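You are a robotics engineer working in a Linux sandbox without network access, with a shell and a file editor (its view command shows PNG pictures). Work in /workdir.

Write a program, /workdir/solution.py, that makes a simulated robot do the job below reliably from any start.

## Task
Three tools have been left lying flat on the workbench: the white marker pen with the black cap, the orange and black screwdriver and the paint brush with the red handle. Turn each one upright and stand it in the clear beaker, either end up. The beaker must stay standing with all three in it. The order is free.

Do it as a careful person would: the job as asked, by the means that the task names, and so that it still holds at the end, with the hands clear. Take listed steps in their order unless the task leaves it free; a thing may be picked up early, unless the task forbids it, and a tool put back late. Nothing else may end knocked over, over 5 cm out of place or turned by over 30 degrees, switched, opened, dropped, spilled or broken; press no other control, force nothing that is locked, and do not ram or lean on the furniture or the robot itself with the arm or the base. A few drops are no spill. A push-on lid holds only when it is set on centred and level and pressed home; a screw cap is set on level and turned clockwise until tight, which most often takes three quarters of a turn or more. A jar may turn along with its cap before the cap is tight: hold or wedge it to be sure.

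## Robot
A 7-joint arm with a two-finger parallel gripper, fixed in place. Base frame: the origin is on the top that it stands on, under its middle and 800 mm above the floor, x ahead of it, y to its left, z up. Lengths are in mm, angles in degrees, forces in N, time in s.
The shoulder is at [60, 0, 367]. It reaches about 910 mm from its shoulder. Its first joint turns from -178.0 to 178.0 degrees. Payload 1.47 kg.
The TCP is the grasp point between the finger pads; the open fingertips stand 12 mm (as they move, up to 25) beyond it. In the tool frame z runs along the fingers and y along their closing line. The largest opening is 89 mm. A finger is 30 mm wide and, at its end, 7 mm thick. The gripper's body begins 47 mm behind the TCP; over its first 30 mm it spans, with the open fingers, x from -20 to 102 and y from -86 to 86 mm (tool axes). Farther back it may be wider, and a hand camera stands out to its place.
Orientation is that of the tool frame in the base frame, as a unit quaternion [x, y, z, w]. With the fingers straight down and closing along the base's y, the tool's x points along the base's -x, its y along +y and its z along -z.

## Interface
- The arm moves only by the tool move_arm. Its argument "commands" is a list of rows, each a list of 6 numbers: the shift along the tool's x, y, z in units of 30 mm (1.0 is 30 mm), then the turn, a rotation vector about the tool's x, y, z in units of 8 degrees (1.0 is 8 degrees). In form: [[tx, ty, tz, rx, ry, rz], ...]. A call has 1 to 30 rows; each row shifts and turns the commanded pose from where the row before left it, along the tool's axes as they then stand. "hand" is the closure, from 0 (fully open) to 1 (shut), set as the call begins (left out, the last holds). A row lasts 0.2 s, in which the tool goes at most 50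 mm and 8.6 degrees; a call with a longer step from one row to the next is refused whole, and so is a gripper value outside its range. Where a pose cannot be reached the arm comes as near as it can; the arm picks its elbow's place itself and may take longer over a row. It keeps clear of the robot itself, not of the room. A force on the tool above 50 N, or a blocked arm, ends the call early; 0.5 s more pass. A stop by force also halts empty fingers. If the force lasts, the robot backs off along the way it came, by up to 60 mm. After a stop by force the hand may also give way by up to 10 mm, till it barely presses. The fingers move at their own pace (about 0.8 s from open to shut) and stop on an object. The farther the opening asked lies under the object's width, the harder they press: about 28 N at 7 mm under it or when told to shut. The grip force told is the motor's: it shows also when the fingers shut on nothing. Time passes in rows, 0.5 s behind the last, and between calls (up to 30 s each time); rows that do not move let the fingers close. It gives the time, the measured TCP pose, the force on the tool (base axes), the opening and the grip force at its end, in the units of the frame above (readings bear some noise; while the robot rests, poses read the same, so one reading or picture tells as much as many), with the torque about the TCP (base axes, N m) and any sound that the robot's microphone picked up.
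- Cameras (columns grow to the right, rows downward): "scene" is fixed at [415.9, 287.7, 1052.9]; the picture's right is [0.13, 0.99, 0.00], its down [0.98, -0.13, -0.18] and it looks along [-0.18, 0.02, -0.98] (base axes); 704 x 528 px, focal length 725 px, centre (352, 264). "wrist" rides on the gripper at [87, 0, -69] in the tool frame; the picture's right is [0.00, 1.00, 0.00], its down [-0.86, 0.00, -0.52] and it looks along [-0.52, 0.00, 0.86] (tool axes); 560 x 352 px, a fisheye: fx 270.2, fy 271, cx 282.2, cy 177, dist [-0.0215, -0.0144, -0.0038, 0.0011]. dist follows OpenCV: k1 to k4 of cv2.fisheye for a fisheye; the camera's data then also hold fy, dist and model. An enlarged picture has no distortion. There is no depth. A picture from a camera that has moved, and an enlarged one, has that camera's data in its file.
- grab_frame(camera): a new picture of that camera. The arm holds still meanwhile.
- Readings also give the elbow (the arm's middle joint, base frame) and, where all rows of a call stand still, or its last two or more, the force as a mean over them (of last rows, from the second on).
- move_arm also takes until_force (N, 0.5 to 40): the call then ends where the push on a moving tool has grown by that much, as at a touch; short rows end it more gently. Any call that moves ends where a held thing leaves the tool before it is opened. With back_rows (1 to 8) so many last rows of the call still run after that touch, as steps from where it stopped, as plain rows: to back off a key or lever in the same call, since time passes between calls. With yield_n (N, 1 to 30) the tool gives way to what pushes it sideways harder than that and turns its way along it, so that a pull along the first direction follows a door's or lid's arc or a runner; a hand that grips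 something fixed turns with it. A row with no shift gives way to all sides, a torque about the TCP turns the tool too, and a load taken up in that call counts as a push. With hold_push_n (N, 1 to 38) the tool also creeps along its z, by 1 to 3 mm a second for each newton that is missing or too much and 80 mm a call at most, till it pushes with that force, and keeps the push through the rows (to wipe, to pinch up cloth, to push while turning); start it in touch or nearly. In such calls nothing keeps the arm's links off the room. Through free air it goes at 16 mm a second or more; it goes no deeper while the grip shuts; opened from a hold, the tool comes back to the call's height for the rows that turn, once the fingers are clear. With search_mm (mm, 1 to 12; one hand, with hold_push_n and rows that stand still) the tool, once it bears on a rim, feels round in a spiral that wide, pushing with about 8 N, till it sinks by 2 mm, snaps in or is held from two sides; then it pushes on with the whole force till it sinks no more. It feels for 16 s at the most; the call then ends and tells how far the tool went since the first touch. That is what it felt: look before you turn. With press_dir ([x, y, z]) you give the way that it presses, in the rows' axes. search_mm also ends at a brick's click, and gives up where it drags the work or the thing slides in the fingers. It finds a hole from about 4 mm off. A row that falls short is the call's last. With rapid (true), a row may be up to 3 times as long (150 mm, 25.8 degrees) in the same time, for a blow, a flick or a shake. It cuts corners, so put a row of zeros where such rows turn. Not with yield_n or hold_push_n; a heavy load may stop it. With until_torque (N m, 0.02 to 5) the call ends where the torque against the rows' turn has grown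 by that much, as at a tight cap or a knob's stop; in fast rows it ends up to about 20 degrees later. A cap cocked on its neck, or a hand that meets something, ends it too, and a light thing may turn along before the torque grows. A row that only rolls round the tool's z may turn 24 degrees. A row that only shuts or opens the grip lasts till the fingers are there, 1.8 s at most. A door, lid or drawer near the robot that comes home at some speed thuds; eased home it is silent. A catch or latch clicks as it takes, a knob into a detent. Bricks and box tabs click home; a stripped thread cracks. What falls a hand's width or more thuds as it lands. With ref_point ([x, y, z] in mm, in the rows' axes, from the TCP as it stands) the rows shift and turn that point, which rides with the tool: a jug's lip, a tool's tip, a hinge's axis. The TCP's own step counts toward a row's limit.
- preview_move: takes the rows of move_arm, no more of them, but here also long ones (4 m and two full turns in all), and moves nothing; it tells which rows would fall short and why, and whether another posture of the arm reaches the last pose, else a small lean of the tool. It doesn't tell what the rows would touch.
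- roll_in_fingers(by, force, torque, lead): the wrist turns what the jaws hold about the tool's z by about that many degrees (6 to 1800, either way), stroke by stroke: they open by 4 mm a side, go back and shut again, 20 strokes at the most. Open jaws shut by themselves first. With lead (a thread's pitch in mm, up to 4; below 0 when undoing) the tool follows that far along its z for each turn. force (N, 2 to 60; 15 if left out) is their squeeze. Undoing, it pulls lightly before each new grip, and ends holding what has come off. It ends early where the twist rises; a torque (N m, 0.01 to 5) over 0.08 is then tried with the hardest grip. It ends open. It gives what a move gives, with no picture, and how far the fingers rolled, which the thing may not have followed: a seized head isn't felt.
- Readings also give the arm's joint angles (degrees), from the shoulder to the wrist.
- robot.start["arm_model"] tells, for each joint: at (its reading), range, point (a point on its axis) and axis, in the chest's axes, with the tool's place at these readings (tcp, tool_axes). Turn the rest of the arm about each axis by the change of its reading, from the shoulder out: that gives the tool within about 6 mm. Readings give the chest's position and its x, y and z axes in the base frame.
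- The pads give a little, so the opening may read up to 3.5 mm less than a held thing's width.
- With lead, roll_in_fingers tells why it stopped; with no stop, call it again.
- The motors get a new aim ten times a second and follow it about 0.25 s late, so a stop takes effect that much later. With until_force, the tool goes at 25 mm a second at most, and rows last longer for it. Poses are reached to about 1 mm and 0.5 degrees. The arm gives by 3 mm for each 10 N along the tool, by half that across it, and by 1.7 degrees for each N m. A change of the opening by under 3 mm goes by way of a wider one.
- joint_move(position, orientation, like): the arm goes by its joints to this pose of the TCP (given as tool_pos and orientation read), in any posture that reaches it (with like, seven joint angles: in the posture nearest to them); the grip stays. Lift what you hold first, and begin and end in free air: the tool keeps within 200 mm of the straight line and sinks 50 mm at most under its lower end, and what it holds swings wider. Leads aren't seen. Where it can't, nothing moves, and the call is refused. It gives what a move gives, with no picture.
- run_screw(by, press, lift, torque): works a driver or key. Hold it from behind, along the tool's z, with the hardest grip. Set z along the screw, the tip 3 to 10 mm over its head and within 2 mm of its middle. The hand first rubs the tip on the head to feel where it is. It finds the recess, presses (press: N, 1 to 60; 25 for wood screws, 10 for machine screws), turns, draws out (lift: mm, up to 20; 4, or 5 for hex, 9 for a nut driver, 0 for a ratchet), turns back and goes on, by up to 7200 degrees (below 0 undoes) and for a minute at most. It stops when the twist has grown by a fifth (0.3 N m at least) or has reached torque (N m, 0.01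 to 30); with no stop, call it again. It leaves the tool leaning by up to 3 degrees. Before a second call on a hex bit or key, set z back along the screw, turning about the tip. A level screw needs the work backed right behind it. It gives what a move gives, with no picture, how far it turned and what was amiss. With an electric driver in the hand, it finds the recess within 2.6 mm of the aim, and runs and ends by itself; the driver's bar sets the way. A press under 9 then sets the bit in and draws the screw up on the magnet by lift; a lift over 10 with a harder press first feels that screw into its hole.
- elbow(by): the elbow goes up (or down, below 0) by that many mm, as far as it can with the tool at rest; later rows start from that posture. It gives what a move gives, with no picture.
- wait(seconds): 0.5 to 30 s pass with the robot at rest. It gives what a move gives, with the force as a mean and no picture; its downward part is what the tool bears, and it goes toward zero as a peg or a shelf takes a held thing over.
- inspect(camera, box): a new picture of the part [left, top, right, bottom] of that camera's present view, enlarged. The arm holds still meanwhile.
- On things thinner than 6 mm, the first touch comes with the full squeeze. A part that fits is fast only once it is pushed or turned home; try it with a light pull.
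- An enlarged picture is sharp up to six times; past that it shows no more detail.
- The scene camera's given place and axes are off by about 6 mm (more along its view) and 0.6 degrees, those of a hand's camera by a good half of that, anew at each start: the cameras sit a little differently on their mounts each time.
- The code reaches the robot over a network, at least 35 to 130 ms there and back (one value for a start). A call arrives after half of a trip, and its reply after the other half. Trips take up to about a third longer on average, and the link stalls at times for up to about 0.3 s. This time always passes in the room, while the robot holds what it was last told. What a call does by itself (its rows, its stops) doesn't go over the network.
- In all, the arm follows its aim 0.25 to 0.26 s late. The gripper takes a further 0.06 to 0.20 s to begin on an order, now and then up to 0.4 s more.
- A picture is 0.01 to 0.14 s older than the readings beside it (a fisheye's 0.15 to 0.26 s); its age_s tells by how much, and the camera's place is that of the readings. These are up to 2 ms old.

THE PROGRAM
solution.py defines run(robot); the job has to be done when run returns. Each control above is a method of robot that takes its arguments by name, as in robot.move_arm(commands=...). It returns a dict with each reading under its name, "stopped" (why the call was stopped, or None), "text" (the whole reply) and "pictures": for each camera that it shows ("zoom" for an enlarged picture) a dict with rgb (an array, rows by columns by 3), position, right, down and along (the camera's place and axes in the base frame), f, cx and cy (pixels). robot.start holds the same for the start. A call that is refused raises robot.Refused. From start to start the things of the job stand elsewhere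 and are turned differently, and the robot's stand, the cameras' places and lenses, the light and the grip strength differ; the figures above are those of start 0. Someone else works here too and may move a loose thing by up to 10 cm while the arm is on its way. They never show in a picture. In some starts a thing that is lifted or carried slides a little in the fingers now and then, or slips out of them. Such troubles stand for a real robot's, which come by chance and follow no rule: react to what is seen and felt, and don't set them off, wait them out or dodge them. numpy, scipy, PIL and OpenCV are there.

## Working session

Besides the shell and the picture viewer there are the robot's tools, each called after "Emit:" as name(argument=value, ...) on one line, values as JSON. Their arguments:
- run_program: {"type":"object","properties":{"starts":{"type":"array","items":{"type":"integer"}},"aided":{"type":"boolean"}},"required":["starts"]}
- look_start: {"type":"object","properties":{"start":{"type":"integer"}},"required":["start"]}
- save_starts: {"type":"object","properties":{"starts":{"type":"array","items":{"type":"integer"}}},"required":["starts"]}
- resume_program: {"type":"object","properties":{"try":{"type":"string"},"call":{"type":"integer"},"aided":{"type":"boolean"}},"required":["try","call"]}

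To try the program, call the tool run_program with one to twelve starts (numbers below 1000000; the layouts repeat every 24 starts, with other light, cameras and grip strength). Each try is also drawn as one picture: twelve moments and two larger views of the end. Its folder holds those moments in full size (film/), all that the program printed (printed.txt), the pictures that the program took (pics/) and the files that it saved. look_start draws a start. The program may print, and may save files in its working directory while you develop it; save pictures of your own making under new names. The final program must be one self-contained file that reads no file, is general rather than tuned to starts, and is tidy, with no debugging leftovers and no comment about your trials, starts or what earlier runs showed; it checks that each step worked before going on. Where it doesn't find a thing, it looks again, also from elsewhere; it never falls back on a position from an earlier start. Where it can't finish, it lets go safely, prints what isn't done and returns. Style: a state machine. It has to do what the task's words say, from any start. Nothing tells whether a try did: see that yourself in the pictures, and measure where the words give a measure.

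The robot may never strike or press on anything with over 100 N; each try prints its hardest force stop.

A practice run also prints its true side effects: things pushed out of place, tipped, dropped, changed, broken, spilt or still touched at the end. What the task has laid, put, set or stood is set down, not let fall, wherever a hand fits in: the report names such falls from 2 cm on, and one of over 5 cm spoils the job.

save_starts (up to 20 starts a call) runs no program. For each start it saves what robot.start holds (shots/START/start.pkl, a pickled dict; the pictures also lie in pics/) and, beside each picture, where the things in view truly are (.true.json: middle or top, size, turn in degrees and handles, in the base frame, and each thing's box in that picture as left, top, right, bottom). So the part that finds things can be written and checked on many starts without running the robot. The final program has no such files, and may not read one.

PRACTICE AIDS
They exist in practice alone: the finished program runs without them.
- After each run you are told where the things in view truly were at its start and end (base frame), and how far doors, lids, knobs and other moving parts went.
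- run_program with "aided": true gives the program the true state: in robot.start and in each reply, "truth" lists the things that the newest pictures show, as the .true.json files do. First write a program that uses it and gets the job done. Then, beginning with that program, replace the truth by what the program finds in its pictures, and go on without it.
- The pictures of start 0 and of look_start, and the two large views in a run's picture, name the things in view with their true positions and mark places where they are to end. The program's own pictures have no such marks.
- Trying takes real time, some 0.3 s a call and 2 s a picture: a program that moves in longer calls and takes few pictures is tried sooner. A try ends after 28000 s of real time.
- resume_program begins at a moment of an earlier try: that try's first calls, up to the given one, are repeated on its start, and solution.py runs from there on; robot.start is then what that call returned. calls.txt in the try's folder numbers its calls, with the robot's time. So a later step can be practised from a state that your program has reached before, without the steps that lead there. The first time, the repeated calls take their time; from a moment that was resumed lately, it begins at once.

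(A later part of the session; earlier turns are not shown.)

```bash
cd /workdir; cat > dev/truth.py <<'E'
import json,pickle,sys
for i in sys.argv[1:]:
    s=pickle.load(open(f'shots/{i}/start.pkl','rb'))
    print(i,s['tool_pos'],s['orientation'],s['joint angles'],s['pictures']['scene']['position'],s['pictures']['scene']['f'])
    seen=set()
    for c in ('scene','wrist'):
      for t in json.load(open(f'shots/{i}/pics/000_{c}.true.json'))['things']:
        k=(t['name'],str(t.get('centre')))
        if k in seen: continue
        seen.add(k)
        print('   ',{a:b for a,b in t.items() if a not in('box','foot_top_z','tilt')})
E
python3 dev/truth.py 4 5 6 7 8 9 10 11
```

```text
4 [149.4, -421.4, 347.2] [0.0, 1.0, 0.0, 0.0] [-81.7, -8.1, 3.5, 122.4, 0.5, 65.7, 101.5] [ 390.8 -252.4 1102.3] 725.3
    {'name': 'marker pen', 'centre': [340.0, -424.0, 8.0], 'size': [17.0, 17.0, 118.0], 'yaw': 135.0}
    {'name': 'lab beaker', 'centre': [199.0, -324.0, 48.0], 'size': [75.0, 71.0, 95.0], 'yaw': 74.0}
    {'name': 'cross screwdriver', 'centre': [152.0, -169.0, 15.0], 'size': [204.0, 34.0, 31.0], 'yaw': 30.0, 'handles': [[103.0, -197.0, 15.0]]}
    {'name': 'grease brush', 'centre': [508.0, -441.0, 8.0], 'size': [220.0, 51.0, 17.0], 'yaw': -143.0, 'handles': [[559.0, -403.0, 8.0]]}
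    {'name': 'housing lid', 'centre': [176.0, -459.0, 56.0], 'size': [125.0, 68.0, 7.0], 'yaw': 138.0}
    {'name': 'housing lid', 'centre': [103.0, -540.0, 56.0], 'size': [125.0, 68.0, 7.0], 'yaw': 130.0}
    {'name': 'module housing', 'centre': [180.0, -463.0, 26.0], 'size': [112.0, 66.0, 52.0], 'yaw': 138.0}
    {'name': 'clip jaw', 'centre': [58.0, -396.0, 13.0], 'moves': 'turns', 'axis': [-1.0, 0.09, 0.0], 'pivot': [58.0, -396.0, 5.0], 'now': -0.0, 'shut_open': [0.0, 20.0]}
    {'name': 'mounting clip', 'centre': [57.0, -410.0, 10.0], 'size': [32.0, 18.0, 20.0], 'yaw': 85.0}
    {'name': 'module housing', 'centre': [106.0, -544.0, 26.0], 'size': [112.0, 66.0, 52.0], 'yaw': 130.0}
    {'name': 'mounting clip', 'centre': [64.0, -325.0, 10.0], 'size': [32.0, 18.0, 20.0], 'yaw': 155.0}
    {'name': 'clip jaw', 'centre': [51.0, -319.0, 13.0], 'moves': 'turns', 'axis': [-0.42, -0.91, 0.0], 'pivot': [51.0, -319.0, 5.0], 'now': -0.0, 'shut_open': [0.0, 20.0]}
    {'name': 'marker cap', 'centre': [304.0, -462.0, 8.0], 'size': [17.0, 20.0, 44.0], 'yaw': 135.0}
    {'name': 'mounting clip', 'centre': [-18.0, -385.0, 10.0], 'size': [32.0, 18.0, 20.0], 'yaw': -150.0}
    {'name': 'clip jaw', 'centre': [-30.0, -392.0, 13.0], 'moves': 'turns', 'axis': [0.5, -0.87, 0.0], 'pivot': [-30.0, -392.0, 5.0], 'now': -0.0, 'shut_open': [0.0, 20.0]}
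    {'name': 'spacer', 'centre': [-25.0, -308.0, 8.0], 'size': [20.0, 20.0, 16.0], 'yaw': 175.0}
5 [381.9, 86.8, 360.0] [0.0, 1.0, 0.0, 0.0] [65.1, -38.4, -40.0, 136.7, -24.3, 75.9, -142.0] [ 443.   220.9 1096.8] 704.0
    {'name': 'marker pen', 'centre': [459.0, 376.0, 8.0], 'size': [17.0, 17.0, 118.0], 'yaw': -135.0}
    {'name': 'lab beaker', 'centre': [235.0, 363.0, 48.0], 'size': [75.0, 71.0, 95.0], 'yaw': 66.0}
    {'name': 'cross screwdriver', 'centre': [247.0, 248.0, 15.0], 'size': [204.0, 34.0, 31.0], 'yaw': -135.0, 'handles': [[287.0, 288.0, 15.0]]}
    {'name': 'grease brush', 'centre': [511.0, 578.0, 8.0], 'size': [220.0, 51.0, 17.0], 'yaw': -34.0, 'handles': [[458.0, 613.0, 8.0]]}
    {'name': 'clip jaw', 'centre': [355.0, 87.0, 13.0], 'moves': 'turns', 'axis': [0.91, -0.42, 0.0], 'pivot': [355.0, 86.0, 5.0], 'now': -0.0, 'shut_open': [0.0, 20.0]}
    {'name': 'housing lid', 'centre': [495.0, 212.0, 56.0], 'size': [125.0, 68.0, 7.0], 'yaw': -132.0}
    {'name': 'clip jaw', 'centre': [432.0, 93.0, 13.0], 'moves': 'turns', 'axis': [-0.09, -1.0, 0.0], 'pivot': [431.0, 93.0, 5.0], 'now': -0.0, 'shut_open': [0.0, 20.0]}
    {'name': 'mounting clip', 'centre': [361.0, 99.0, 10.0], 'size': [32.0, 18.0, 20.0], 'yaw': -115.0}
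    {'name': 'clip jaw', 'centre': [428.0, 6.0, 13.0], 'moves': 'turns', 'axis': [0.87, 0.5, 0.0], 'pivot': [428.0, 5.0, 5.0], 'now': -0.0, 'shut_open': [0.0, 20.0]}
    {'name': 'mounting clip', 'centre': [445.0, 92.0, 10.0], 'size': [32.0, 18.0, 20.0], 'yaw': 175.0}
    {'name': 'mounting clip', 'centre': [421.0, 18.0, 10.0], 'size': [32.0, 18.0, 20.0], 'yaw': -60.0}
    {'name': 'spacer', 'centre': [343.0, 11.0, 8.0], 'size': [20.0, 20.0, 16.0], 'yaw': -95.0}
    {'name': 'housing lid', 'centre': [576.0, 138.0, 56.0], 'size': [125.0, 68.0, 7.0], 'yaw': -140.0}
    {'name': 'module housing', 'centre': [498.0, 216.0, 26.0], 'size': [112.0, 66.0, 52.0], 'yaw': -132.0}
    {'name': 'spacer', 'centre': [258.0, -25.0, 8.0], 'size': [20.0, 20.0, 16.0], 'yaw': -135.0}
    {'name': 'module housing', 'centre': [580.0, 142.0, 26.0], 'size': [112.0, 66.0, 52.0], 'yaw': -140.0}
6 [248.7, 311.9, 331.8] [0.0, 1.0, 0.0, 0.0] [50.7, -20.6, 7.3, 136.5, 2.9, 63.9, -123.7] [ 445.8  238.1 1062.3] 725.3
    {'name': 'marker pen', 'centre': [459.0, 376.0, 8.0], 'size': [17.0, 17.0, 118.0], 'yaw': -135.0}
    {'name': 'lab beaker', 'centre': [357.0, 444.0, 48.0], 'size': [75.0, 71.0, 95.0], 'yaw': -20.0}
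    {'name': 'cross screwdriver', 'centre': [231.0, 302.0, 15.0], 'size': [204.0, 34.0, 31.0], 'yaw': -160.0, 'handles': [[284.0, 322.0, 15.0]]}
    {'name': 'grease brush', 'centre': [535.0, 518.0, 8.0], 'size': [220.0, 51.0, 17.0], 'yaw': -142.0, 'handles': [[586.0, 558.0, 8.0]]}
    {'name': 'housing lid', 'centre': [495.0, 212.0, 56.0], 'size': [125.0, 68.0, 7.0], 'yaw': -132.0}
    {'name': 'mounting clip', 'centre': [361.0, 99.0, 10.0], 'size': [32.0, 18.0, 20.0], 'yaw': -115.0}
    {'name': 'clip jaw', 'centre': [355.0, 87.0, 13.0], 'moves': 'turns', 'axis': [0.91, -0.42, 0.0], 'pivot': [355.0, 86.0, 5.0], 'now': -0.0, 'shut_open': [0.0, 20.0]}
    {'name': 'marker cap', 'centre': [497.0, 339.0, 8.0], 'size': [17.0, 20.0, 44.0], 'yaw': -135.0}
    {'name': 'module housing', 'centre': [498.0, 216.0, 26.0], 'size': [112.0, 66.0, 52.0], 'yaw': -132.0}
    {'name': 'clip jaw', 'centre': [432.0, 93.0, 13.0], 'moves': 'turns', 'axis': [-0.09, -1.0, 0.0], 'pivot': [431.0, 93.0, 5.0], 'now': -0.0, 'shut_open': [0.0, 20.0]}
    {'name': 'mounting clip', 'centre': [445.0, 92.0, 10.0], 'size': [32.0, 18.0, 20.0], 'yaw': 175.0}
7 [379.4, 267.9, 405.8] [0.0, 1.0, 0.0, 0.0] [36.9, -12.2, 2.8, 116.9, 0.6, 75.3, -140.5] [ 400.3  526.6 1115.6] 493.5
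    {'name': 'marker pen', 'centre': [494.0, 411.0, 8.0], 'size': [17.0, 17.0, 118.0], 'yaw': -135.0}
    {'name': 'lab beaker', 'centre': [391.0, 306.0, 48.0], 'size': [75.0, 71.0, 95.0], 'yaw': -156.0}
    {'name': 'cross screwdriver', 'centre': [222.0, 290.0, 15.0], 'size': [204.0, 34.0, 31.0], 'yaw': -126.0, 'handles': [[255.0, 336.0, 15.0]]}
    {'name': 'grease brush', 'centre': [546.0, 618.0, 8.0], 'size': [220.0, 51.0, 17.0], 'yaw': 70.0, 'handles': [[524.0, 558.0, 8.0]]}
    {'name': 'housing lid', 'centre': [530.0, 247.0, 56.0], 'size': [125.0, 68.0, 7.0], 'yaw': -132.0}
    {'name': 'clip jaw', 'centre': [390.0, 122.0, 13.0], 'moves': 'turns', 'axis': [0.91, -0.42, 0.0], 'pivot': [390.0, 122.0, 5.0], 'now': -0.0, 'shut_open': [0.0, 20.0]}
    {'name': 'module housing', 'centre': [534.0, 251.0, 26.0], 'size': [112.0, 66.0, 52.0], 'yaw': -132.0}
    {'name': 'mounting clip', 'centre': [396.0, 134.0, 10.0], 'size': [32.0, 18.0, 20.0], 'yaw': -115.0}
    {'name': 'clip jaw', 'centre': [467.0, 129.0, 13.0], 'moves': 'turns', 'axis': [-0.09, -1.0, 0.0], 'pivot': [467.0, 129.0, 5.0], 'now': -0.0, 'shut_open': [0.0, 20.0]}
    {'name': 'housing lid', 'centre': [611.0, 173.0, 56.0], 'size': [125.0, 68.0, 7.0], 'yaw': -140.0}
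    {'name': 'mounting clip', 'centre': [481.0, 127.0, 10.0], 'size': [32.0, 18.0, 20.0], 'yaw': 175.0}
    {'name': 'marker cap', 'centre': [533.0, 374.0, 8.0], 'size': [17.0, 20.0, 44.0], 'yaw': -135.0}
8 [355.7, 179.2, 389.0] [0.001, 1.0, 0.0, 0.0] [59.3, -28.5, -22.8, 131.3, -11.0, 75.5, -138.2] [ 615.8 -167.1  993.2] 687.1
    {'name': 'marker pen', 'centre': [540.0, -59.0, 8.0], 'size': [17.0, 17.0, 118.0], 'yaw': 180.0}
    {'name': 'lab beaker', 'centre': [405.0, -40.0, 48.0], 'size': [75.0, 71.0, 95.0], 'yaw': 36.0}
    {'name': 'cross screwdriver', 'centre': [230.0, 40.0, 15.0], 'size': [204.0, 34.0, 31.0], 'yaw': -86.0, 'handles': [[226.0, 96.0, 15.0]]}
    {'name': 'grease brush', 'centre': [633.0, -35.0, 8.0], 'size': [220.0, 51.0, 17.0], 'yaw': 83.0, 'handles': [[626.0, -99.0, 8.0]]}
9 [408.3, 344.2, 368.3] [0.0, 1.0, 0.0, 0.0] [38.2, 2.5, 6.6, 107.2, -0.3, 70.3, -135.1] [ 215.2  430.  1070.8] 725.3
    {'name': 'marker pen', 'centre': [494.0, 411.0, 8.0], 'size': [17.0, 17.0, 118.0], 'yaw': -135.0}
    {'name': 'lab beaker', 'centre': [373.0, 414.0, 48.0], 'size': [75.0, 71.0, 95.0], 'yaw': 146.0}
    {'name': 'cross screwdriver', 'centre': [276.0, 263.0, 15.0], 'size': [204.0, 34.0, 31.0], 'yaw': -124.0, 'handles': [[307.0, 310.0, 15.0]]}
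    {'name': 'grease brush', 'centre': [460.0, 576.0, 8.0], 'size': [220.0, 51.0, 17.0], 'yaw': -155.0, 'handles': [[518.0, 604.0, 8.0]]}
    {'name': 'housing lid', 'centre': [530.0, 247.0, 56.0], 'size': [125.0, 68.0, 7.0], 'yaw': -132.0}
    {'name': 'marker cap', 'centre': [533.0, 374.0, 8.0], 'size': [17.0, 20.0, 44.0], 'yaw': -135.0}
    {'name': 'module housing', 'centre': [534.0, 251.0, 26.0], 'size': [112.0, 66.0, 52.0], 'yaw': -132.0}
    {'name': 'housing lid', 'centre': [611.0, 173.0, 56.0], 'size': [125.0, 68.0, 7.0], 'yaw': -140.0}
    {'name': 'mounting clip', 'centre': [396.0, 134.0, 10.0], 'size': [32.0, 18.0, 20.0], 'yaw': -115.0}
    {'name': 'clip jaw', 'centre': [390.0, 122.0, 13.0], 'moves': 'turns', 'axis': [0.91, -0.42, 0.0], 'pivot': [390.0, 122.0, 5.0], 'now': -0.0, 'shut_open': [0.0, 20.0]}
    {'name': 'clip jaw', 'centre': [467.0, 129.0, 13.0], 'moves': 'turns', 'axis': [-0.09, -1.0, 0.0], 'pivot': [467.0, 129.0, 5.0], 'now': -0.0, 'shut_open': [0.0, 20.0]}
    {'name': 'mounting clip', 'centre': [481.0, 127.0, 10.0], 'size': [32.0, 18.0, 20.0], 'yaw': 175.0}
    {'name': 'test card', 'centre': [643.0, 368.0, 0.0], 'size': [127.0, 76.0, 0.0], 'yaw': -131.0}
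    {'name': 'module housing', 'centre': [615.0, 177.0, 26.0], 'size': [112.0, 66.0, 52.0], 'yaw': -140.0}
10 [175.1, 489.4, 406.9] [0.0, 1.0, 0.0, 0.0] [70.9, 4.6, 6.2, 98.4, -0.5, 77.1, -102.9] [ 517.8  227.8 1052.4] 725.3
    {'name': 'marker pen', 'centre': [459.0, 376.0, 8.0], 'size': [17.0, 17.0, 118.0], 'yaw': -135.0}
    {'name': 'lab beaker', 'centre': [333.0, 435.0, 48.0], 'size': [75.0, 71.0, 95.0], 'yaw': -55.0}
    {'name': 'cross screwdriver', 'centre': [208.0, 199.0, 15.0], 'size': [204.0, 34.0, 31.0], 'yaw': -58.0, 'handles': [[178.0, 247.0, 15.0]]}
    {'name': 'grease brush', 'centre': [518.0, 525.0, 8.0], 'size': [220.0, 51.0, 17.0], 'yaw': 158.0, 'handles': [[577.0, 501.0, 8.0]]}
11 [455.2, 147.8, 337.3] [0.0, 1.0, 0.0, 0.0] [99.4, -30.9, -67.9, 123.8, -30.1, 71.6, -134.9] [ 279.7  354.1 1064.7] 689.1
    {'name': 'marker pen', 'centre': [423.0, 340.0, 8.0], 'size': [17.0, 17.0, 118.0], 'yaw': -135.0}
    {'name': 'lab beaker', 'centre': [280.0, 404.0, 48.0], 'size': [75.0, 71.0, 95.0], 'yaw': 90.0}
    {'name': 'cross screwdriver', 'centre': [213.0, 274.0, 15.0], 'size': [204.0, 34.0, 31.0], 'yaw': -70.0, 'handles': [[194.0, 327.0, 15.0]]}
    {'name': 'grease brush', 'centre': [481.0, 496.0, 8.0], 'size': [220.0, 51.0, 17.0], 'yaw': -35.0, 'handles': [[429.0, 533.0, 8.0]]}
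    {'name': 'housing lid', 'centre': [459.0, 176.0, 56.0], 'size': [125.0, 68.0, 7.0], 'yaw': -132.0}
    {'name': 'housing lid', 'centre': [540.0, 103.0, 56.0], 'size': [125.0, 68.0, 7.0], 'yaw': -140.0}
    {'name': 'module housing', 'centre': [463.0, 180.0, 26.0], 'size': [112.0, 66.0, 52.0], 'yaw': -132.0}
    {'name': 'module housing', 'centre': [544.0, 106.0, 26.0], 'size': [112.0, 66.0, 52.0], 'yaw': -140.0}
    {'name': 'clip jaw', 'centre': [396.0, 58.0, 13.0], 'moves': 'turns', 'axis': [-0.09, -1.0, 0.0], 'pivot': [396.0, 58.0, 5.0], 'now': -0.0, 'shut_open': [0.0, 20.0]}
    {'name': 'mounting clip', 'centre': [410.0, 57.0, 10.0], 'size': [32.0, 18.0, 20.0], 'yaw': 175.0}
    {'name': 'marker cap', 'centre': [462.0, 304.0, 8.0], 'size': [17.0, 20.0, 44.0], 'yaw': -135.0}
    {'name': 'mounting clip', 'centre': [325.0, 64.0, 10.0], 'size': [32.0, 18.0, 20.0], 'yaw': -115.0}
    {'name': 'clip jaw', 'centre': [319.0, 51.0, 13.0], 'moves': 'turns', 'axis': [0.91, -0.42, 0.0], 'pivot': [319.0, 51.0, 5.0], 'now': -0.0, 'shut_open': [0.0, 20.0]}
    {'name': 'mounting clip', 'centre': [385.0, -18.0, 10.0], 'size': [32.0, 18.0, 20.0], 'yaw': -60.0}
    {'name': 'clip jaw', 'centre': [392.0, -30.0, 13.0], 'moves': 'turns', 'axis': [0.87, 0.5, 0.0], 'pivot': [392.0, -30.0, 5.0], 'now': -0.0, 'shut_open': [0.0, 20.0]}
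    {'name': 'test card', 'centre': [573.0, 297.0, 0.0], 'size': [127.0, 76.0, 0.0], 'yaw': -131.0}
```

Emit:
look_start(start=4)

```text
t: 0.0
tool_pos: [149.4, -421.4, 347.2]
orientation: [0.0, 1.0, 0.0, 0.0]
force: [-1.0, 0.4, -0.6]
torque: [-0.02, 0.03, 0.02]
gripper_width: 88.9
grip_force: 0.1
joint angles: [-81.7, -8.1, 3.5, 122.4, 0.5, 65.7, 101.5]
elbow: [65.1, -8.4, 661.5]
chest position: [-0.2, -0.0, 366.9]
chest axes: [[1.0, 0.0, 0.0], [0.0, 1.0, 0.0], [0.0, 0.0, 1.0]]
pictures: runs/002_start4/pics/000_scene.png, runs/002_start4/pics/000_wrist.png
```

```bash
cd /workdir; cat > dev/base.py <<'E'
import numpy as np, cv2, pickle, json, time, os
from scipy.spatial.transform import Rotation as Rot
UP=np.array([0,0,1.])
def unit(v):
    v=np.asarray(v,float); return v/np.linalg.norm(v)
def pose_of(r):
    return np.array(r['tool_pos'],float), Rot.from_quat(r['orientation']).as_matrix()
def frame(z,x):
    z=unit(z); x=unit(x-z*(np.dot(x,z))); return np.column_stack([x,np.cross(z,x),z])
def rows_between(p0,R0,p1,R1,step=30.,turn=7.):
    rv=Rot.from_matrix(R0.T@R1).as_rotvec()
    n=max(1,int(np.ceil(max(np.linalg.norm(p1-p0)/step,np.degrees(np.linalg.norm(rv))/turn))))
    rows=[]
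    for k in range(n):
        Rk=R0@Rot.from_rotvec(rv*k/n).as_matrix()
        rows.append(list(Rk.T@(p1-p0)/n/30)+list(np.degrees(rv)/n/8))
    return [[float(a) for a in r] for r in rows]
class Arm:
    def __init__(s,robot):
        s.robot=robot; s.r=robot.start; s.log=[]
    def keep(s,r,tag=''):
        if 'tool_pos' in r: s.r=r
        s.log.append((tag,r)); return r
    def go(s,p,R=None,step=30.,turn=7.,tag='',**kw):
        p0,R0=pose_of(s.r)
        R=R0 if R is None else R
        rows=rows_between(p0,R0,np.array(p,float),R,step,turn)
        for k in range(0,len(rows),30):
            r=s.keep(s.robot.move_arm(commands=rows[k:k+30],**kw),tag)
            if r['stopped']: print('stopped',r['stopped']); break
        p1,R1=pose_of(s.r)
        print(tag,'t',s.r['t'],'err',np.round(p1-p,1),round(np.degrees(Rot.from_matrix(R.T@R1).magnitude()),2),'F',r['force'],'w',r['gripper_width'],r['joint angles'],list(r.get('pictures',{})))
        return r
    def hand(s,c,n=1,tag='hand'):
        r=s.keep(s.robot.move_arm(commands=[[0]*6]*n,hand=c),tag)
        print(tag,'t',r['t'],r['tool_pos'],'w',r['gripper_width'],'gf',r['grip_force'],'F',r['force'],r['stopped'])
        return r
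    def save(s,name='log.pkl'):
        pickle.dump(s.log,open(name,'wb'))
def project(cam,P):
    d=np.asarray(P,float)-cam['position']
    x,y,z=d@cam['right'],d@cam['down'],d@cam['along']
    if cam.get('model')=='fisheye':
        r=np.hypot(x,y)+1e-9; th=np.arctan2(r,z); k=cam['dist']
        td=th*(1+k[0]*th**2+k[1]*th**4+k[2]*th**6+k[3]*th**8)
        return np.stack([cam['cx']+cam['f']*td*x/r,cam['cy']+cam['fy']*td*y/r],-1)
    return np.stack([cam['cx']+cam['f']*x/z,cam['cy']+cam.get('fy',cam['f'])*y/z],-1)
def thing(r,name):
    t=r['truth']
    for a in t:
        if a['name']==name: return a
E
cat > dev/e1.py <<'E'
def run(robot):
    print(os.getcwd(), [a for a in dir(robot) if not a.startswith('_')])
    A=Arm(robot); s=robot.start
    print(s['truth'])
    cam=s['pictures']['scene']
    T={n:thing(s,n) for n in ('marker pen','lab beaker','cross screwdriver','grease brush')}
    for n,t in T.items():
        c=project(cam,t['centre'])
        t0=time.time()
        r=A.keep(robot.inspect(camera='scene',box=[int(c[0]-90),int(c[1]-90),int(c[0]+90),int(c[1]+90)]),n)
        print(time.time()-t0,r['text'],{k:(v if k!='rgb' else v.shape) for k,v in r['pictures']['zoom'].items()}, list(r))
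    b=np.array(T['lab beaker']['centre'],float)
    t0=time.time()
    r=A.go([b[0]+40,b[1],250]); print(time.time()-t0, r['text'], list(r))
    r=A.keep(robot.grab_frame(camera='wrist'),'w'); print(r['text'],list(r))
    r=A.keep(robot.inspect(camera='wrist',box=[180,10,380,210]),'wz'); print(r['text'],{k:(v if k!='rgb' else v.shape) for k,v in r['pictures']['zoom'].items()})
    # camera straight down
    a=np.radians(31.1)
    R=frame(np.array([-np.sin(a),0,-np.cos(a)]),np.array([-1.,0,0]))
    for n,t in T.items():
        c=np.array(t['centre'],float); c[2]=300
        r=A.go(c-R@[87,0,-69],R,tag=n)
        r=A.keep(robot.grab_frame(camera='wrist'),'w')
        r=A.keep(robot.inspect(camera='wrist',box=[160,55,400,295]),'wz')
    r=robot.preview_move(commands=[[0,0,-30,0,0,0]]); print(r)
    r=robot.wait(seconds=5); print(r['text'])
    A.save()
E
cat dev/base.py dev/e1.py > solution.py
```

```text
(no output)
```

Emit:
run_program(starts=[0], aided=true)

```text
start 0: the program ran to its end; ended at 20 s after 21 calls; force stops 0; side effects: none; picture: runs/003_start0/film.png
truly, at the start (base frame, mm): marker pen middle [459.0, 376.0, 8.0], turned -135.0 degrees; lab beaker middle [295.0, 404.0, 48.0], turned 62.0 degrees; cross screwdriver middle [187.0, 233.0, 15.0], turned -83.0 degrees; grease brush middle [459.0, 531.0, 8.0], turned -42.0 degrees
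truly, at the end (base frame, mm): marker pen middle [459.0, 376.0, 8.0], turned -135.0 degrees; lab beaker middle [295.0, 404.0, 48.0], turned 62.0 degrees; cross screwdriver middle [187.0, 233.0, 15.0], turned -83.0 degrees; grease brush middle [459.0, 531.0, 8.0], turned -42.0 degrees; marker cap middle [497.0, 339.0, 8.0], turned -135.0 degrees; test card middle [608.0, 332.0, 0.0], turned -131.0 degrees; housing lid middle [495.0, 212.0, 56.0], turned -132.0 degrees; module housing middle [498.0, 216.0, 26.0], turned -132.0 degrees; housing lid middle [576.0, 138.0, 56.0], turned -140.0 degrees; module housing middle [580.0, 142.0, 26.0], turned -140.0 degrees; clip jaw middle [432.0, 93.0, 13.0], turned to -0.0 degrees (shut 0.0, open 20.0); mounting clip middle [361.0, 99.0, 10.0], turned -115.0 degrees; mounting clip middle [445.0, 92.0, 10.0], turned 175.0 degrees
truly, parts that move: clip jaw turns from 0 (shut) to 20 (open) degrees: -0 at the start, -0 to -0 on the way, -0 at the end; clip jaw turns from 0 (shut) to 20 (open) degrees: -0 at the start, -0 to -0 on the way, -0 at the end; parts scale tare button slides from 0 (shut) to 2 (open) mm: -0 at the start, -0 to -0 on the way, -0 at the end; clip jaw turns from 0 (shut) to 20 (open) degrees: -0 at the start, -0 to -0 on the way, -0 at the end; clip jaw turns from 0 (shut) to 20 (open) degrees: -0 at the start, -0 to -0 on the way, -0 at the end
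ches the last pose from here)', 'would fall short': 'row 1 (row 1: the arm is stretched; short by 898.0 mm and 0.0 degrees; no clear posture reaches the last pose from here)', 'truth': [{'name': 'marker pen', 'centre': [459.0, 376.0, 8.0], 'size': [17.0, 17.0, 118.0], 'yaw': -135.0, 'tilt': 90, 'foot_top_z': [-2.0, 18.0]}, {'name': 'lab beaker', 'centre': [295.0, 404.0, 48.0], 'size': [75.0, 71.0, 95.0], 'yaw': 62.0, 'tilt': 0, 'foot_top_z': [0.0, 95.0]}, {'name': 'cross screwdriver', 'centre': [187.0, 233.0, 15.0], 'size': [204.0, 34.0, 31.0], 'yaw': -83.0, 'tilt': 0, 'foot_top_z': [0.0, 31.0], 'handles': [[180.0, 289.0, 15.0]]}, {'name': 'grease brush', 'centre': [459.0, 531.0, 8.0], 'size': [220.0, 51.0, 17.0], 'yaw': -42.0, 'tilt': 0, 'foot_top_z': [0.0, 17.0], 'handles': [[411.0, 574.0, 8.0]]}, {'name': 'marker cap', 'centre': [497.0, 339.0, 8.0], 'size': [17.0, 20.0, 44.0], 'yaw': -135.0, 'tilt': 90, 'foot_top_z': [-2.0, 18.0]}, {'name': 'test card', 'centre': [608.0, 332.0, 0.0], 'size': [127.0, 76.0, 0.0], 'yaw': -131.0, 'tilt': 0, 'foot_top_z': [0.0, 0.0]}, {'name': 'housing lid', 'centre': [495.0, 212.0, 56.0], 'size': [125.0, 68.0, 7.0], 'yaw': -132.0, 'tilt': 0, 'foot_top_z': [52.0, 59.0]}, {'name': 'module housing', 'centre': [498.0, 216.0, 26.0], 'size': [112.0, 66.0, 52.0], 'yaw': -132.0, 'tilt': 0, 'foot_top_z': [0.0, 52.0]}, {'name': 'housing lid', 'centre': [576.0, 138.0, 56.0], 'size': [125.0, 68.0, 7.0], 'yaw': -140.0, 'tilt': 0, 'foot_top_z': [52.0, 59.0]}, {'name': 'module housing', 'centre': [580.0, 142.0, 26.0], 'size': [112.0, 66.0, 52.0], 'yaw': -140.0, 'tilt': 0, 'foot_top_z': [0.0, 52.0]}, {'name': 'clip jaw', 'centre': [432.0, 93.0, 13.0], 'moves': 'turns', 'axis': [-0.09, -1.0, 0.0], 'pivot': [431.0, 93.0, 5.0], 'now': -0.0, 'shut_open': [0.0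, 20.0]}, {'name': 'mounting clip', 'centre': [361.0, 99.0, 10.0], 'size': [32.0, 18.0, 20.0], 'yaw': -115.0, 'tilt': 0, 'foot_top_z': [0.0, 20.0]}, {'name': 'mounting clip', 'centre': [445.0, 92.0, 10.0], 'size': [32.0, 18.0, 20.0], 'yaw': 175.0, 'tilt': 0, 'foot_top_z': [0.0, 20.0]}], 'pictures': {}}
t: 19.7
tool_pos: [456.2, 486.7, 193.8]
orientation: [0.0, 0.963, 0.002, -0.269]
force: [-0.1, -0.7, -0.6]
mean force: [-0.12, -0.05, -0.13]
torque: [-0.05, -0.02, 0.05]
gripper_width: 88.7
grip_force: 0.0
joint angles: [41.6, 70.7, 2.8, 28.9, 18.7, 103.2, -136.3]
elbow: [280.4, 197.9, 413.7]
chest position: [-0.1, -0.1, 367.0]
chest axes: [[1.0, 0.0, 0.0], [0.0, 1.0, 0.0], [0.0, 0.0, 1.0]]
```

```bash
cd /workdir; ls runs/003_start0 runs/003_start0/*/; cut -c1-600 runs/003_start0/printed.txt | head -120; cat runs/003_start0/calls.txt | cut -c1-200
```

```text
runs/003_start0:
calls.txt
film
film.png
log.pkl
pics
printed.txt
solution.py

runs/003_start0/film/:
00_0s.png
01_0s.png
02_5s.png
03_5s.png
04_5s.png
05_14s.png
06_14s.png
07_20s.png
08_20s.png
09_20s.png
10_20s.png
11_20s.png

runs/003_start0/pics/:
000_scene.json
000_scene.png
000_wrist.json
000_wrist.png
001_zoom.json
001_zoom.png
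002_zoom.json
002_zoom.png
003_zoom.json
003_zoom.png
004_zoom.json
004_zoom.png
006_wrist.json
006_wrist.png
007_zoom.json
007_zoom.png
010_wrist.json
010_wrist.png
011_zoom.json
011_zoom.png
013_wrist.json
013_wrist.png
014_zoom.json
014_zoom.png
016_wrist.json
016_wrist.png
017_zoom.json
017_zoom.png
020_wrist.json
020_wrist.png
021_zoom.json
021_zoom.png
/workdir/runs/003_start0 ['Refused', 'start']
[{'name': 'marker pen', 'centre': [459.0, 376.0, 8.0], 'size': [17.0, 17.0, 118.0], 'yaw': -135.0, 'tilt': 90, 'foot_top_z': [-2.0, 18.0]}, {'name': 'lab beaker', 'centre': [295.0, 404.0, 48.0], 'size': [75.0, 71.0, 95.0], 'yaw': 62.0, 'tilt': 0, 'foot_top_z': [0.0, 95.0]}, {'name': 'cross screwdriver', 'centre': [187.0, 233.0, 15.0], 'size': [204.0, 34.0, 31.0], 'yaw': -83.0, 'tilt': 0, 'foot_top_z': [0.0, 31.0], 'handles': [[180.0, 289.0, 15.0]]}, {'name': 'grease brush', 'centre': [459.0, 531.0, 8.0], 'size': [220.0, 51.0, 17.0], 'yaw': -42.0, 'tilt': 0, 'foot_top_z': [0.0, 17.0], 'handles'
1.135554313659668 2.93 times; it has an f, cx and cy of its own {'position': array([ 415.9,  287.7, 1052.9]), 'right': array([0.1277, 0.9918, 0.    ]), 'down': array([ 0.9755, -0.1256, -0.1805]), 'along': array([-0.1791,  0.0231, -0.9836]), 'f': 2127.6, 'cx': 158.4, 'cy': -190.7, 'age_s': 0.077, 'rgb': (528, 704, 3)} ['stopped', 'text', '2.93 times; it has an f, cx and cy of its own', 'truth', 'pictures']
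1.0926108360290527 2.93 times; it has an f, cx and cy of its own {'position': array([ 415.9,  287.7, 1052.9]), 'right': array([0.1277, 0.9918, 0.    ]), 'down': array([ 0.9755, -0.1256, -0.1805]), 'along': array([-0.1791,  0.0231, -0.9836]), 'f': 2127.6, 'cx': 143.7, 'cy': 164.3, 'age_s': 0.084, 'rgb': (528, 704, 3)} ['stopped', 'text', '2.93 times; it has an f, cx and cy of its own', 'truth', 'pictures']
0.8555066585540771 2.93 times; it has an f, cx and cy of its own {'position': array([ 415.9,  287.7, 1052.9]), 'right': array([0.1277, 0.9918, 0.    ]), 'down': array([ 0.9755, -0.1256, -0.1805]), 'along': array([-0.1791,  0.0231, -0.9836]), 'f': 2127.6, 'cx': 522.1, 'cy': 322.7, 'age_s': 0.045, 'rgb': (528, 704, 3)} ['stopped', 'text', '2.93 times; it has an f, cx and cy of its own', 'truth', 'pictures']
0.7602109909057617 2.93 times; it has an f, cx and cy of its own {'position': array([ 415.9,  287.7, 1052.9]), 'right': array([0.1277, 0.9918, 0.    ]), 'down': array([ 0.9755, -0.1256, -0.1805]), 'along': array([-0.1791,  0.0231, -0.9836]), 'f': 2127.6, 'cx': -158.4, 'cy': -149.6, 'age_s': 0.092, 'rgb': (528, 704, 3)} ['stopped', 'text', '2.93 times; it has an f, cx and cy of its own', 'truth', 'pictures']
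 t 2.9 err [-0.2  2.   0.7] 0.16 F [0.3, 0.5, 0.2] w 88.7 [57.2, 8.9, -1.3, 119.3, 0.4, 51.8, -124.4] []
0.9882395267486572 t: 2.9
tool_pos: [334.8, 406.0, 250.7]
orientation: [-0.001, 1.0, 0.0, -0.001]
force: [0.3, 0.5, 0.2]
torque: [-0.01, -0.01, -0.03]
gripper_width: 88.7
grip_force: 0.0
joint angles: [57.2, 8.9, -1.3, 119.3, 0.4, 51.8, -124.4]
elbow: [114.2, 80.3, 647.3]
joints allow a turn about the tool's z of: [300.0, -50.0]
chest position: [-0.1, -0.1, 367.0]
chest axes: [[1.0, -0.0001, 0.0], [0.0001, 1.0, 0.0], [0.0, 0.0, 1.0]] ['stopped', 'text', 't', 'tool_pos', 'orientation', 'force', 'torque', 'gripper_width', 'grip_force', 'joint angles', 'elbow', "joints allow a turn about the tool's z of", 'chest position', 'chest axes', 'truth', 'pictures']
taken ['stopped', 'text', 'taken', 'truth', 'pictures']
2.25 times; it has an f, cx and cy of its own {'position': array([247.8, 405.1, 319.8]), 'right': array([-8.e-04,  1.e+00, -4.e-04]), 'down': array([0.8562, 0.0009, 0.5166]), 'along': array([ 0.5166,  0.    , -0.8562]), 'f': 607.0, 'cx': 286.9, 'cy': 474.5, 'age_s': 0.186, 'rgb': (560, 560, 3)}
marker pen t 5.2 err [ 1.3 -1.1 -0.3] 0.21 F [0.4, -0.7, 0.1] w 88.7 [34.6, 52.9, -2.1, 59.8, 17.9, 94.0, -150.1] []
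lab beaker t 7.3 err [-2.  -0.3 -0.2] 0.27 F [0.1, -1.3, -1.3] w 88.7 [45.2, 28.5, 1.2, 101.4, 22.1, 73.8, -144.2] []
cross screwdriver t 9.7 err [ 0.6 -1.   0.7] 0.23 F [0.2, 0.0, -0.8] w 88.7 [40.0, -3.8, 0.0, 145.2, 21.8, 64.8, -154.0] []
grease brush t 13.5 err [-41.7 -44.3  -2.3] 0.26 F [0.3, -0.7, 0.6] w 88.7 [41.6, 70.8, 2.8, 28.9, 18.7, 103.2, -136.3] []
{'stopped': None, 'text': 'would fall short: row 1 (row 1: the arm is stretched; short by 898.0 mm and 0.0 degrees; no clear posture reaches the last pose from here)', 'would fall short': 'row 1 (row 1: the arm is stretched; short by 898.0 mm and 0.0 degrees; no clear posture reaches the last pose from here)', 'truth': [{'name': 'marker pen', 'centre': [459.0, 376.0, 8.0], 'size': [17.0, 17.0, 118.0], 'yaw': -135.0, 'tilt': 90, 'foot_top_z': [-2.0, 18.0]}, {'name': 'lab beaker', 'centre': [295.0, 404.0, 48.0], 'size': [75.0, 71.0, 95.0], 'yaw': 62.0, 'tilt': 0, 'foot_top_z': [0.0, 95.0]}, {'na
t: 19.7
tool_pos: [456.2, 486.7, 193.8]
orientation: [0.0, 0.963, 0.002, -0.269]
force: [-0.1, -0.7, -0.6]
mean force: [-0.12, -0.05, -0.13]
torque: [-0.05, -0.02, 0.05]
gripper_width: 88.7
grip_force: 0.0
joint angles: [41.6, 70.7, 2.8, 28.9, 18.7, 103.2, -136.3]
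elbow: [280.4, 197.9, 413.7]
chest position: [-0.1, -0.1, 367.0]
chest axes: [[1.0, 0.0, 0.0], [0.0, 1.0, 0.0], [0.0, 0.0, 1.0]]
1 0.1 s inspect
2 0.3 s inspect
3 0.4 s inspect
4 0.6 s inspect
5 2.9 s move_arm
6 3.0 s grab_frame
7 3.2 s inspect
8 5.2 s move_arm
9 5.3 s grab_frame
10 5.5 s inspect
11 7.3 s move_arm
12 7.5 s grab_frame
13 7.6 s inspect
14 9.7 s move_arm
15 9.8 s grab_frame
16 10.0 s inspect
17 13.5 s move_arm
18 13.6 s grab_frame
19 14.0 s inspect
20 14.1 s preview_move
21 19.7 s wait
```

View /workdir/runs/003_start0/film.png

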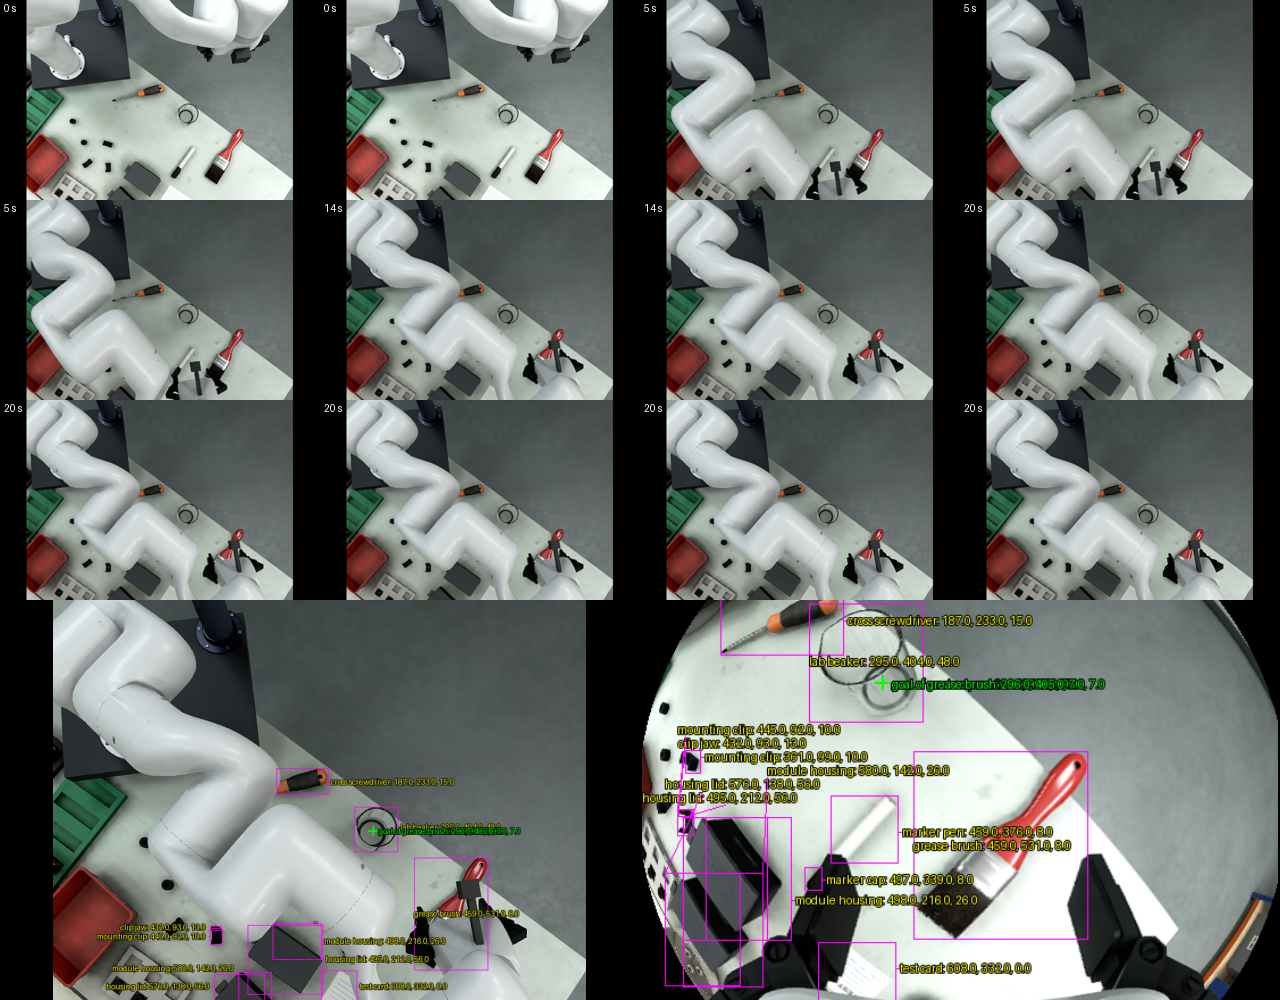

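```bash
cd /workdir; cat > dev/tile.py <<'E'
import sys,cv2,numpy as np,os
out=sys.argv[1]; n=int(sys.argv[2]); fs=sys.argv[3:]
sc=float(os.environ.get('S',1))
ims=[cv2.imread(f) for f in fs]
ims=[cv2.resize(i,None,fx=sc,fy=sc,interpolation=cv2.INTER_AREA if sc<1 else cv2.INTER_CUBIC) for i in ims]
H=max(i.shape[0] for i in ims);W=max(i.shape[1] for i in ims)
o=np.zeros((H*((len(ims)+n-1)//n),W*n,3),np.uint8)
for k,(i,f) in enumerate(zip(ims,fs)):
    i=i.copy(); cv2.putText(i,'/'.join(f.split('/')[-3:]).replace('/pics','')[:-4],(3,14),0,.45,(0,255,255),1)
    o[k//n*H:k//n*H+i.shape[0],k%n*W:k%n*W+i.shape[1]]=i
cv2.imwrite(out,o)
E
P=runs/003_start0/pics; python3 dev/tile.py dev/t.png 2 $P/00[1-4]_zoom.png; python3 dev/tile.py dev/t2.png 3 $P/{007,011,014,017,021}_zoom.png $P/013_wrist.png
```

```text
(no output)
```

View /workdir/dev/t.png

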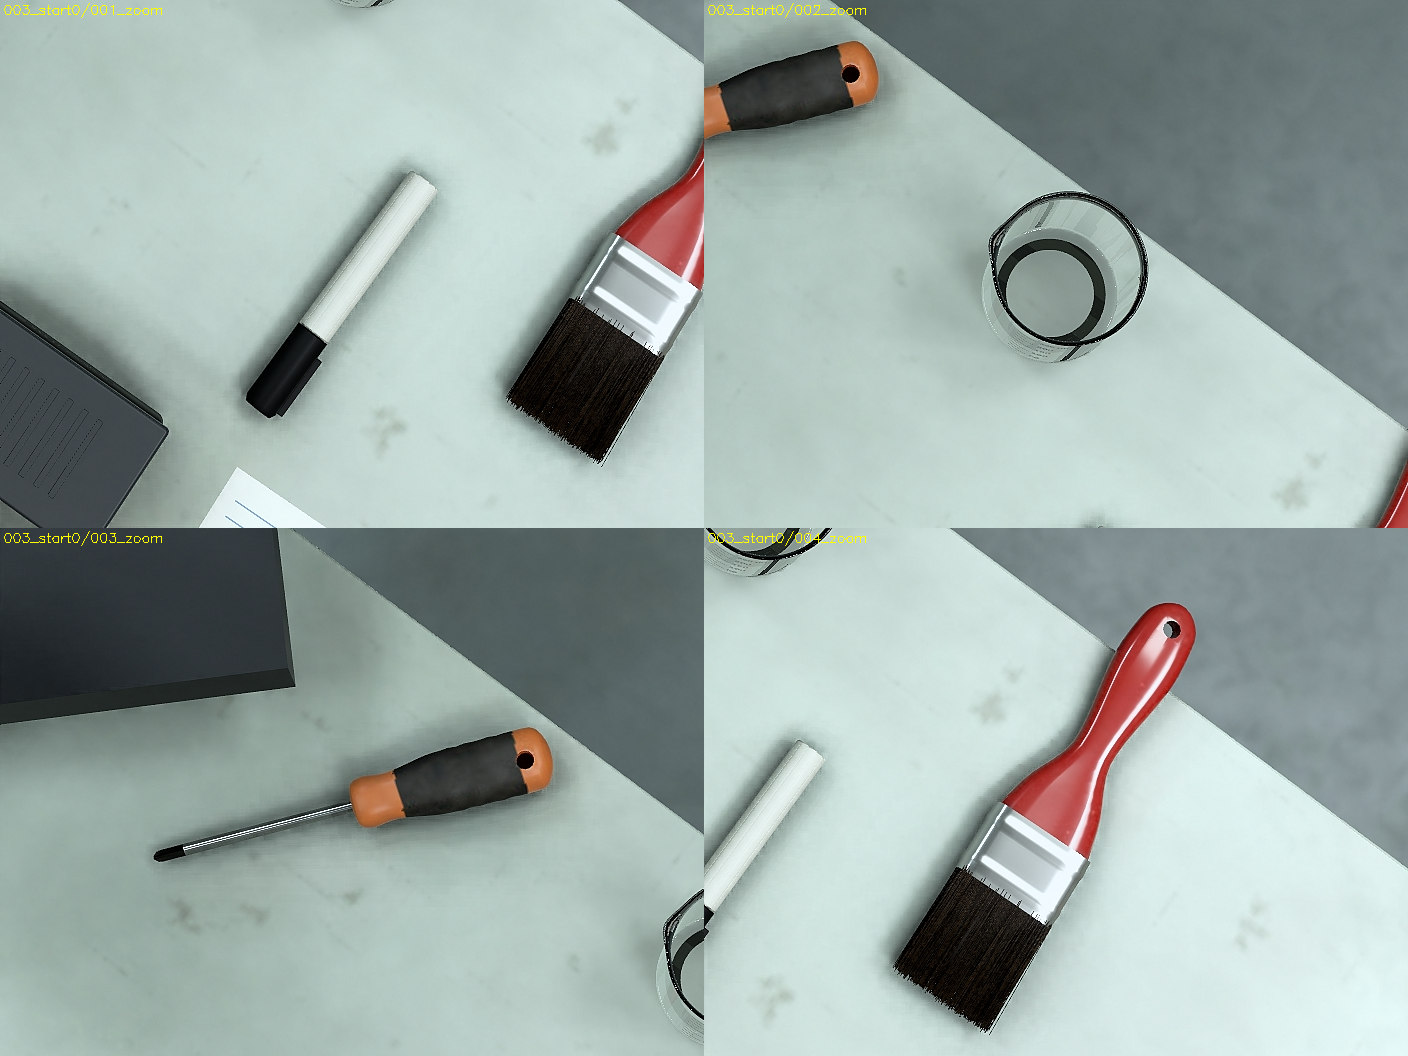

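View /workdir/dev/t2.png

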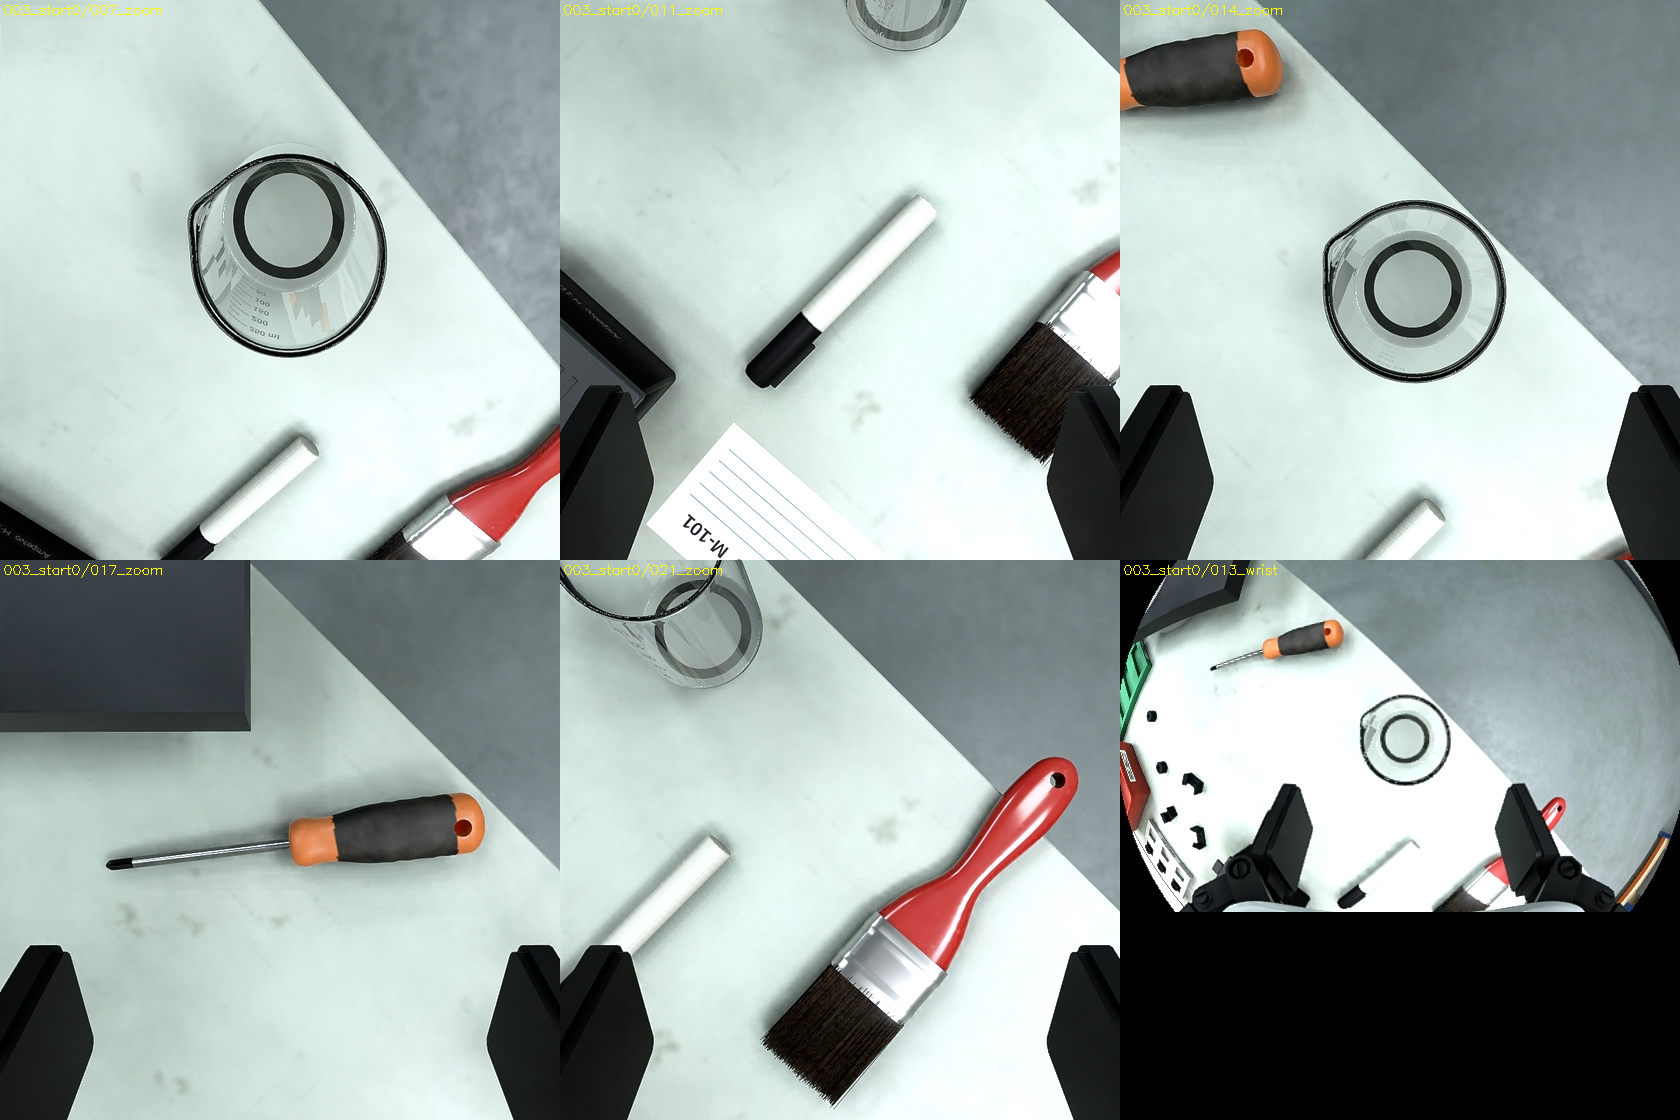

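```bash
cd /workdir; cat > dev/a1.py <<'E'
import sys; sys.path.insert(0,'dev')
from base import *
L=pickle.load(open('runs/003_start0/log.pkl','rb'))
Z=[(t,r['pictures']['zoom']) for t,r in L if 'zoom' in r.get('pictures',{})]
for t,c in Z: print(t,c['position'],c['f'],c['cx'],c['cy'])
def ortho(c,ctr,yaw,z,w=260,h=80,s=5):
    u=np.array([np.cos(np.radians(yaw)),np.sin(np.radians(yaw)),0]); v=np.cross(u,UP)
    X,Y=np.meshgrid((np.arange(w*s)/s-w/2),(np.arange(h*s)/s-h/2))
    P=np.array([ctr[0],ctr[1],z])+X[...,None]*u+Y[...,None]*v
    q=project(c,P).astype(np.float32)
    im=cv2.remap(c['rgb'],q[...,0],q[...,1],cv2.INTER_CUBIC)[:,:,::-1].copy()
    for x in range(-w//2,w//2,10):
        cv2.line(im,(int((x+w/2)*s),0),(int((x+w/2)*s),h*s if x%50==0 else 15),(0,255,255),1)
        cv2.putText(im,str(x),(int((x+w/2)*s),25),0,.35,(255,0,0),1)
    for y in range(-h//2,h//2,10):
        cv2.line(im,(0,int((y+h/2)*s)),(w*s if y==0 else 25,int((y+h/2)*s)),(0,255,255),1)
    return im
o=[ortho(Z[5][1],[459,376],-45,8,h=40),ortho(Z[7][1],[187,233],-83,15,h=60),ortho(Z[8][1],[459,531],-42,9,h=80),np.hstack([ortho(Z[6][1],[296,405],62,95,w=130,h=100),ortho(Z[6][1],[296,405],62,2,w=130,h=100)])]
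cv2.imwrite('dev/t.png',np.vstack(o))
E
python3 dev/a1.py
```

```text
marker pen [ 415.9  287.7 1052.9] 2127.6 158.4 -190.7
lab beaker [ 415.9  287.7 1052.9] 2127.6 143.7 164.3
cross screwdriver [ 415.9  287.7 1052.9] 2127.6 522.1 322.7
grease brush [ 415.9  287.7 1052.9] 2127.6 -158.4 -149.6
wz [247.8 405.1 319.8] 607.0 286.9 474.5
wz [459.5 374.  300.5] 535.6 285.9 285.4
wz [292.3 403.4 299.9] 535.6 285.9 285.4
wz [187.5 231.2 300.9] 535.6 285.9 285.4
wz [417.5 486.  298.2] 535.6 285.9 285.4
```

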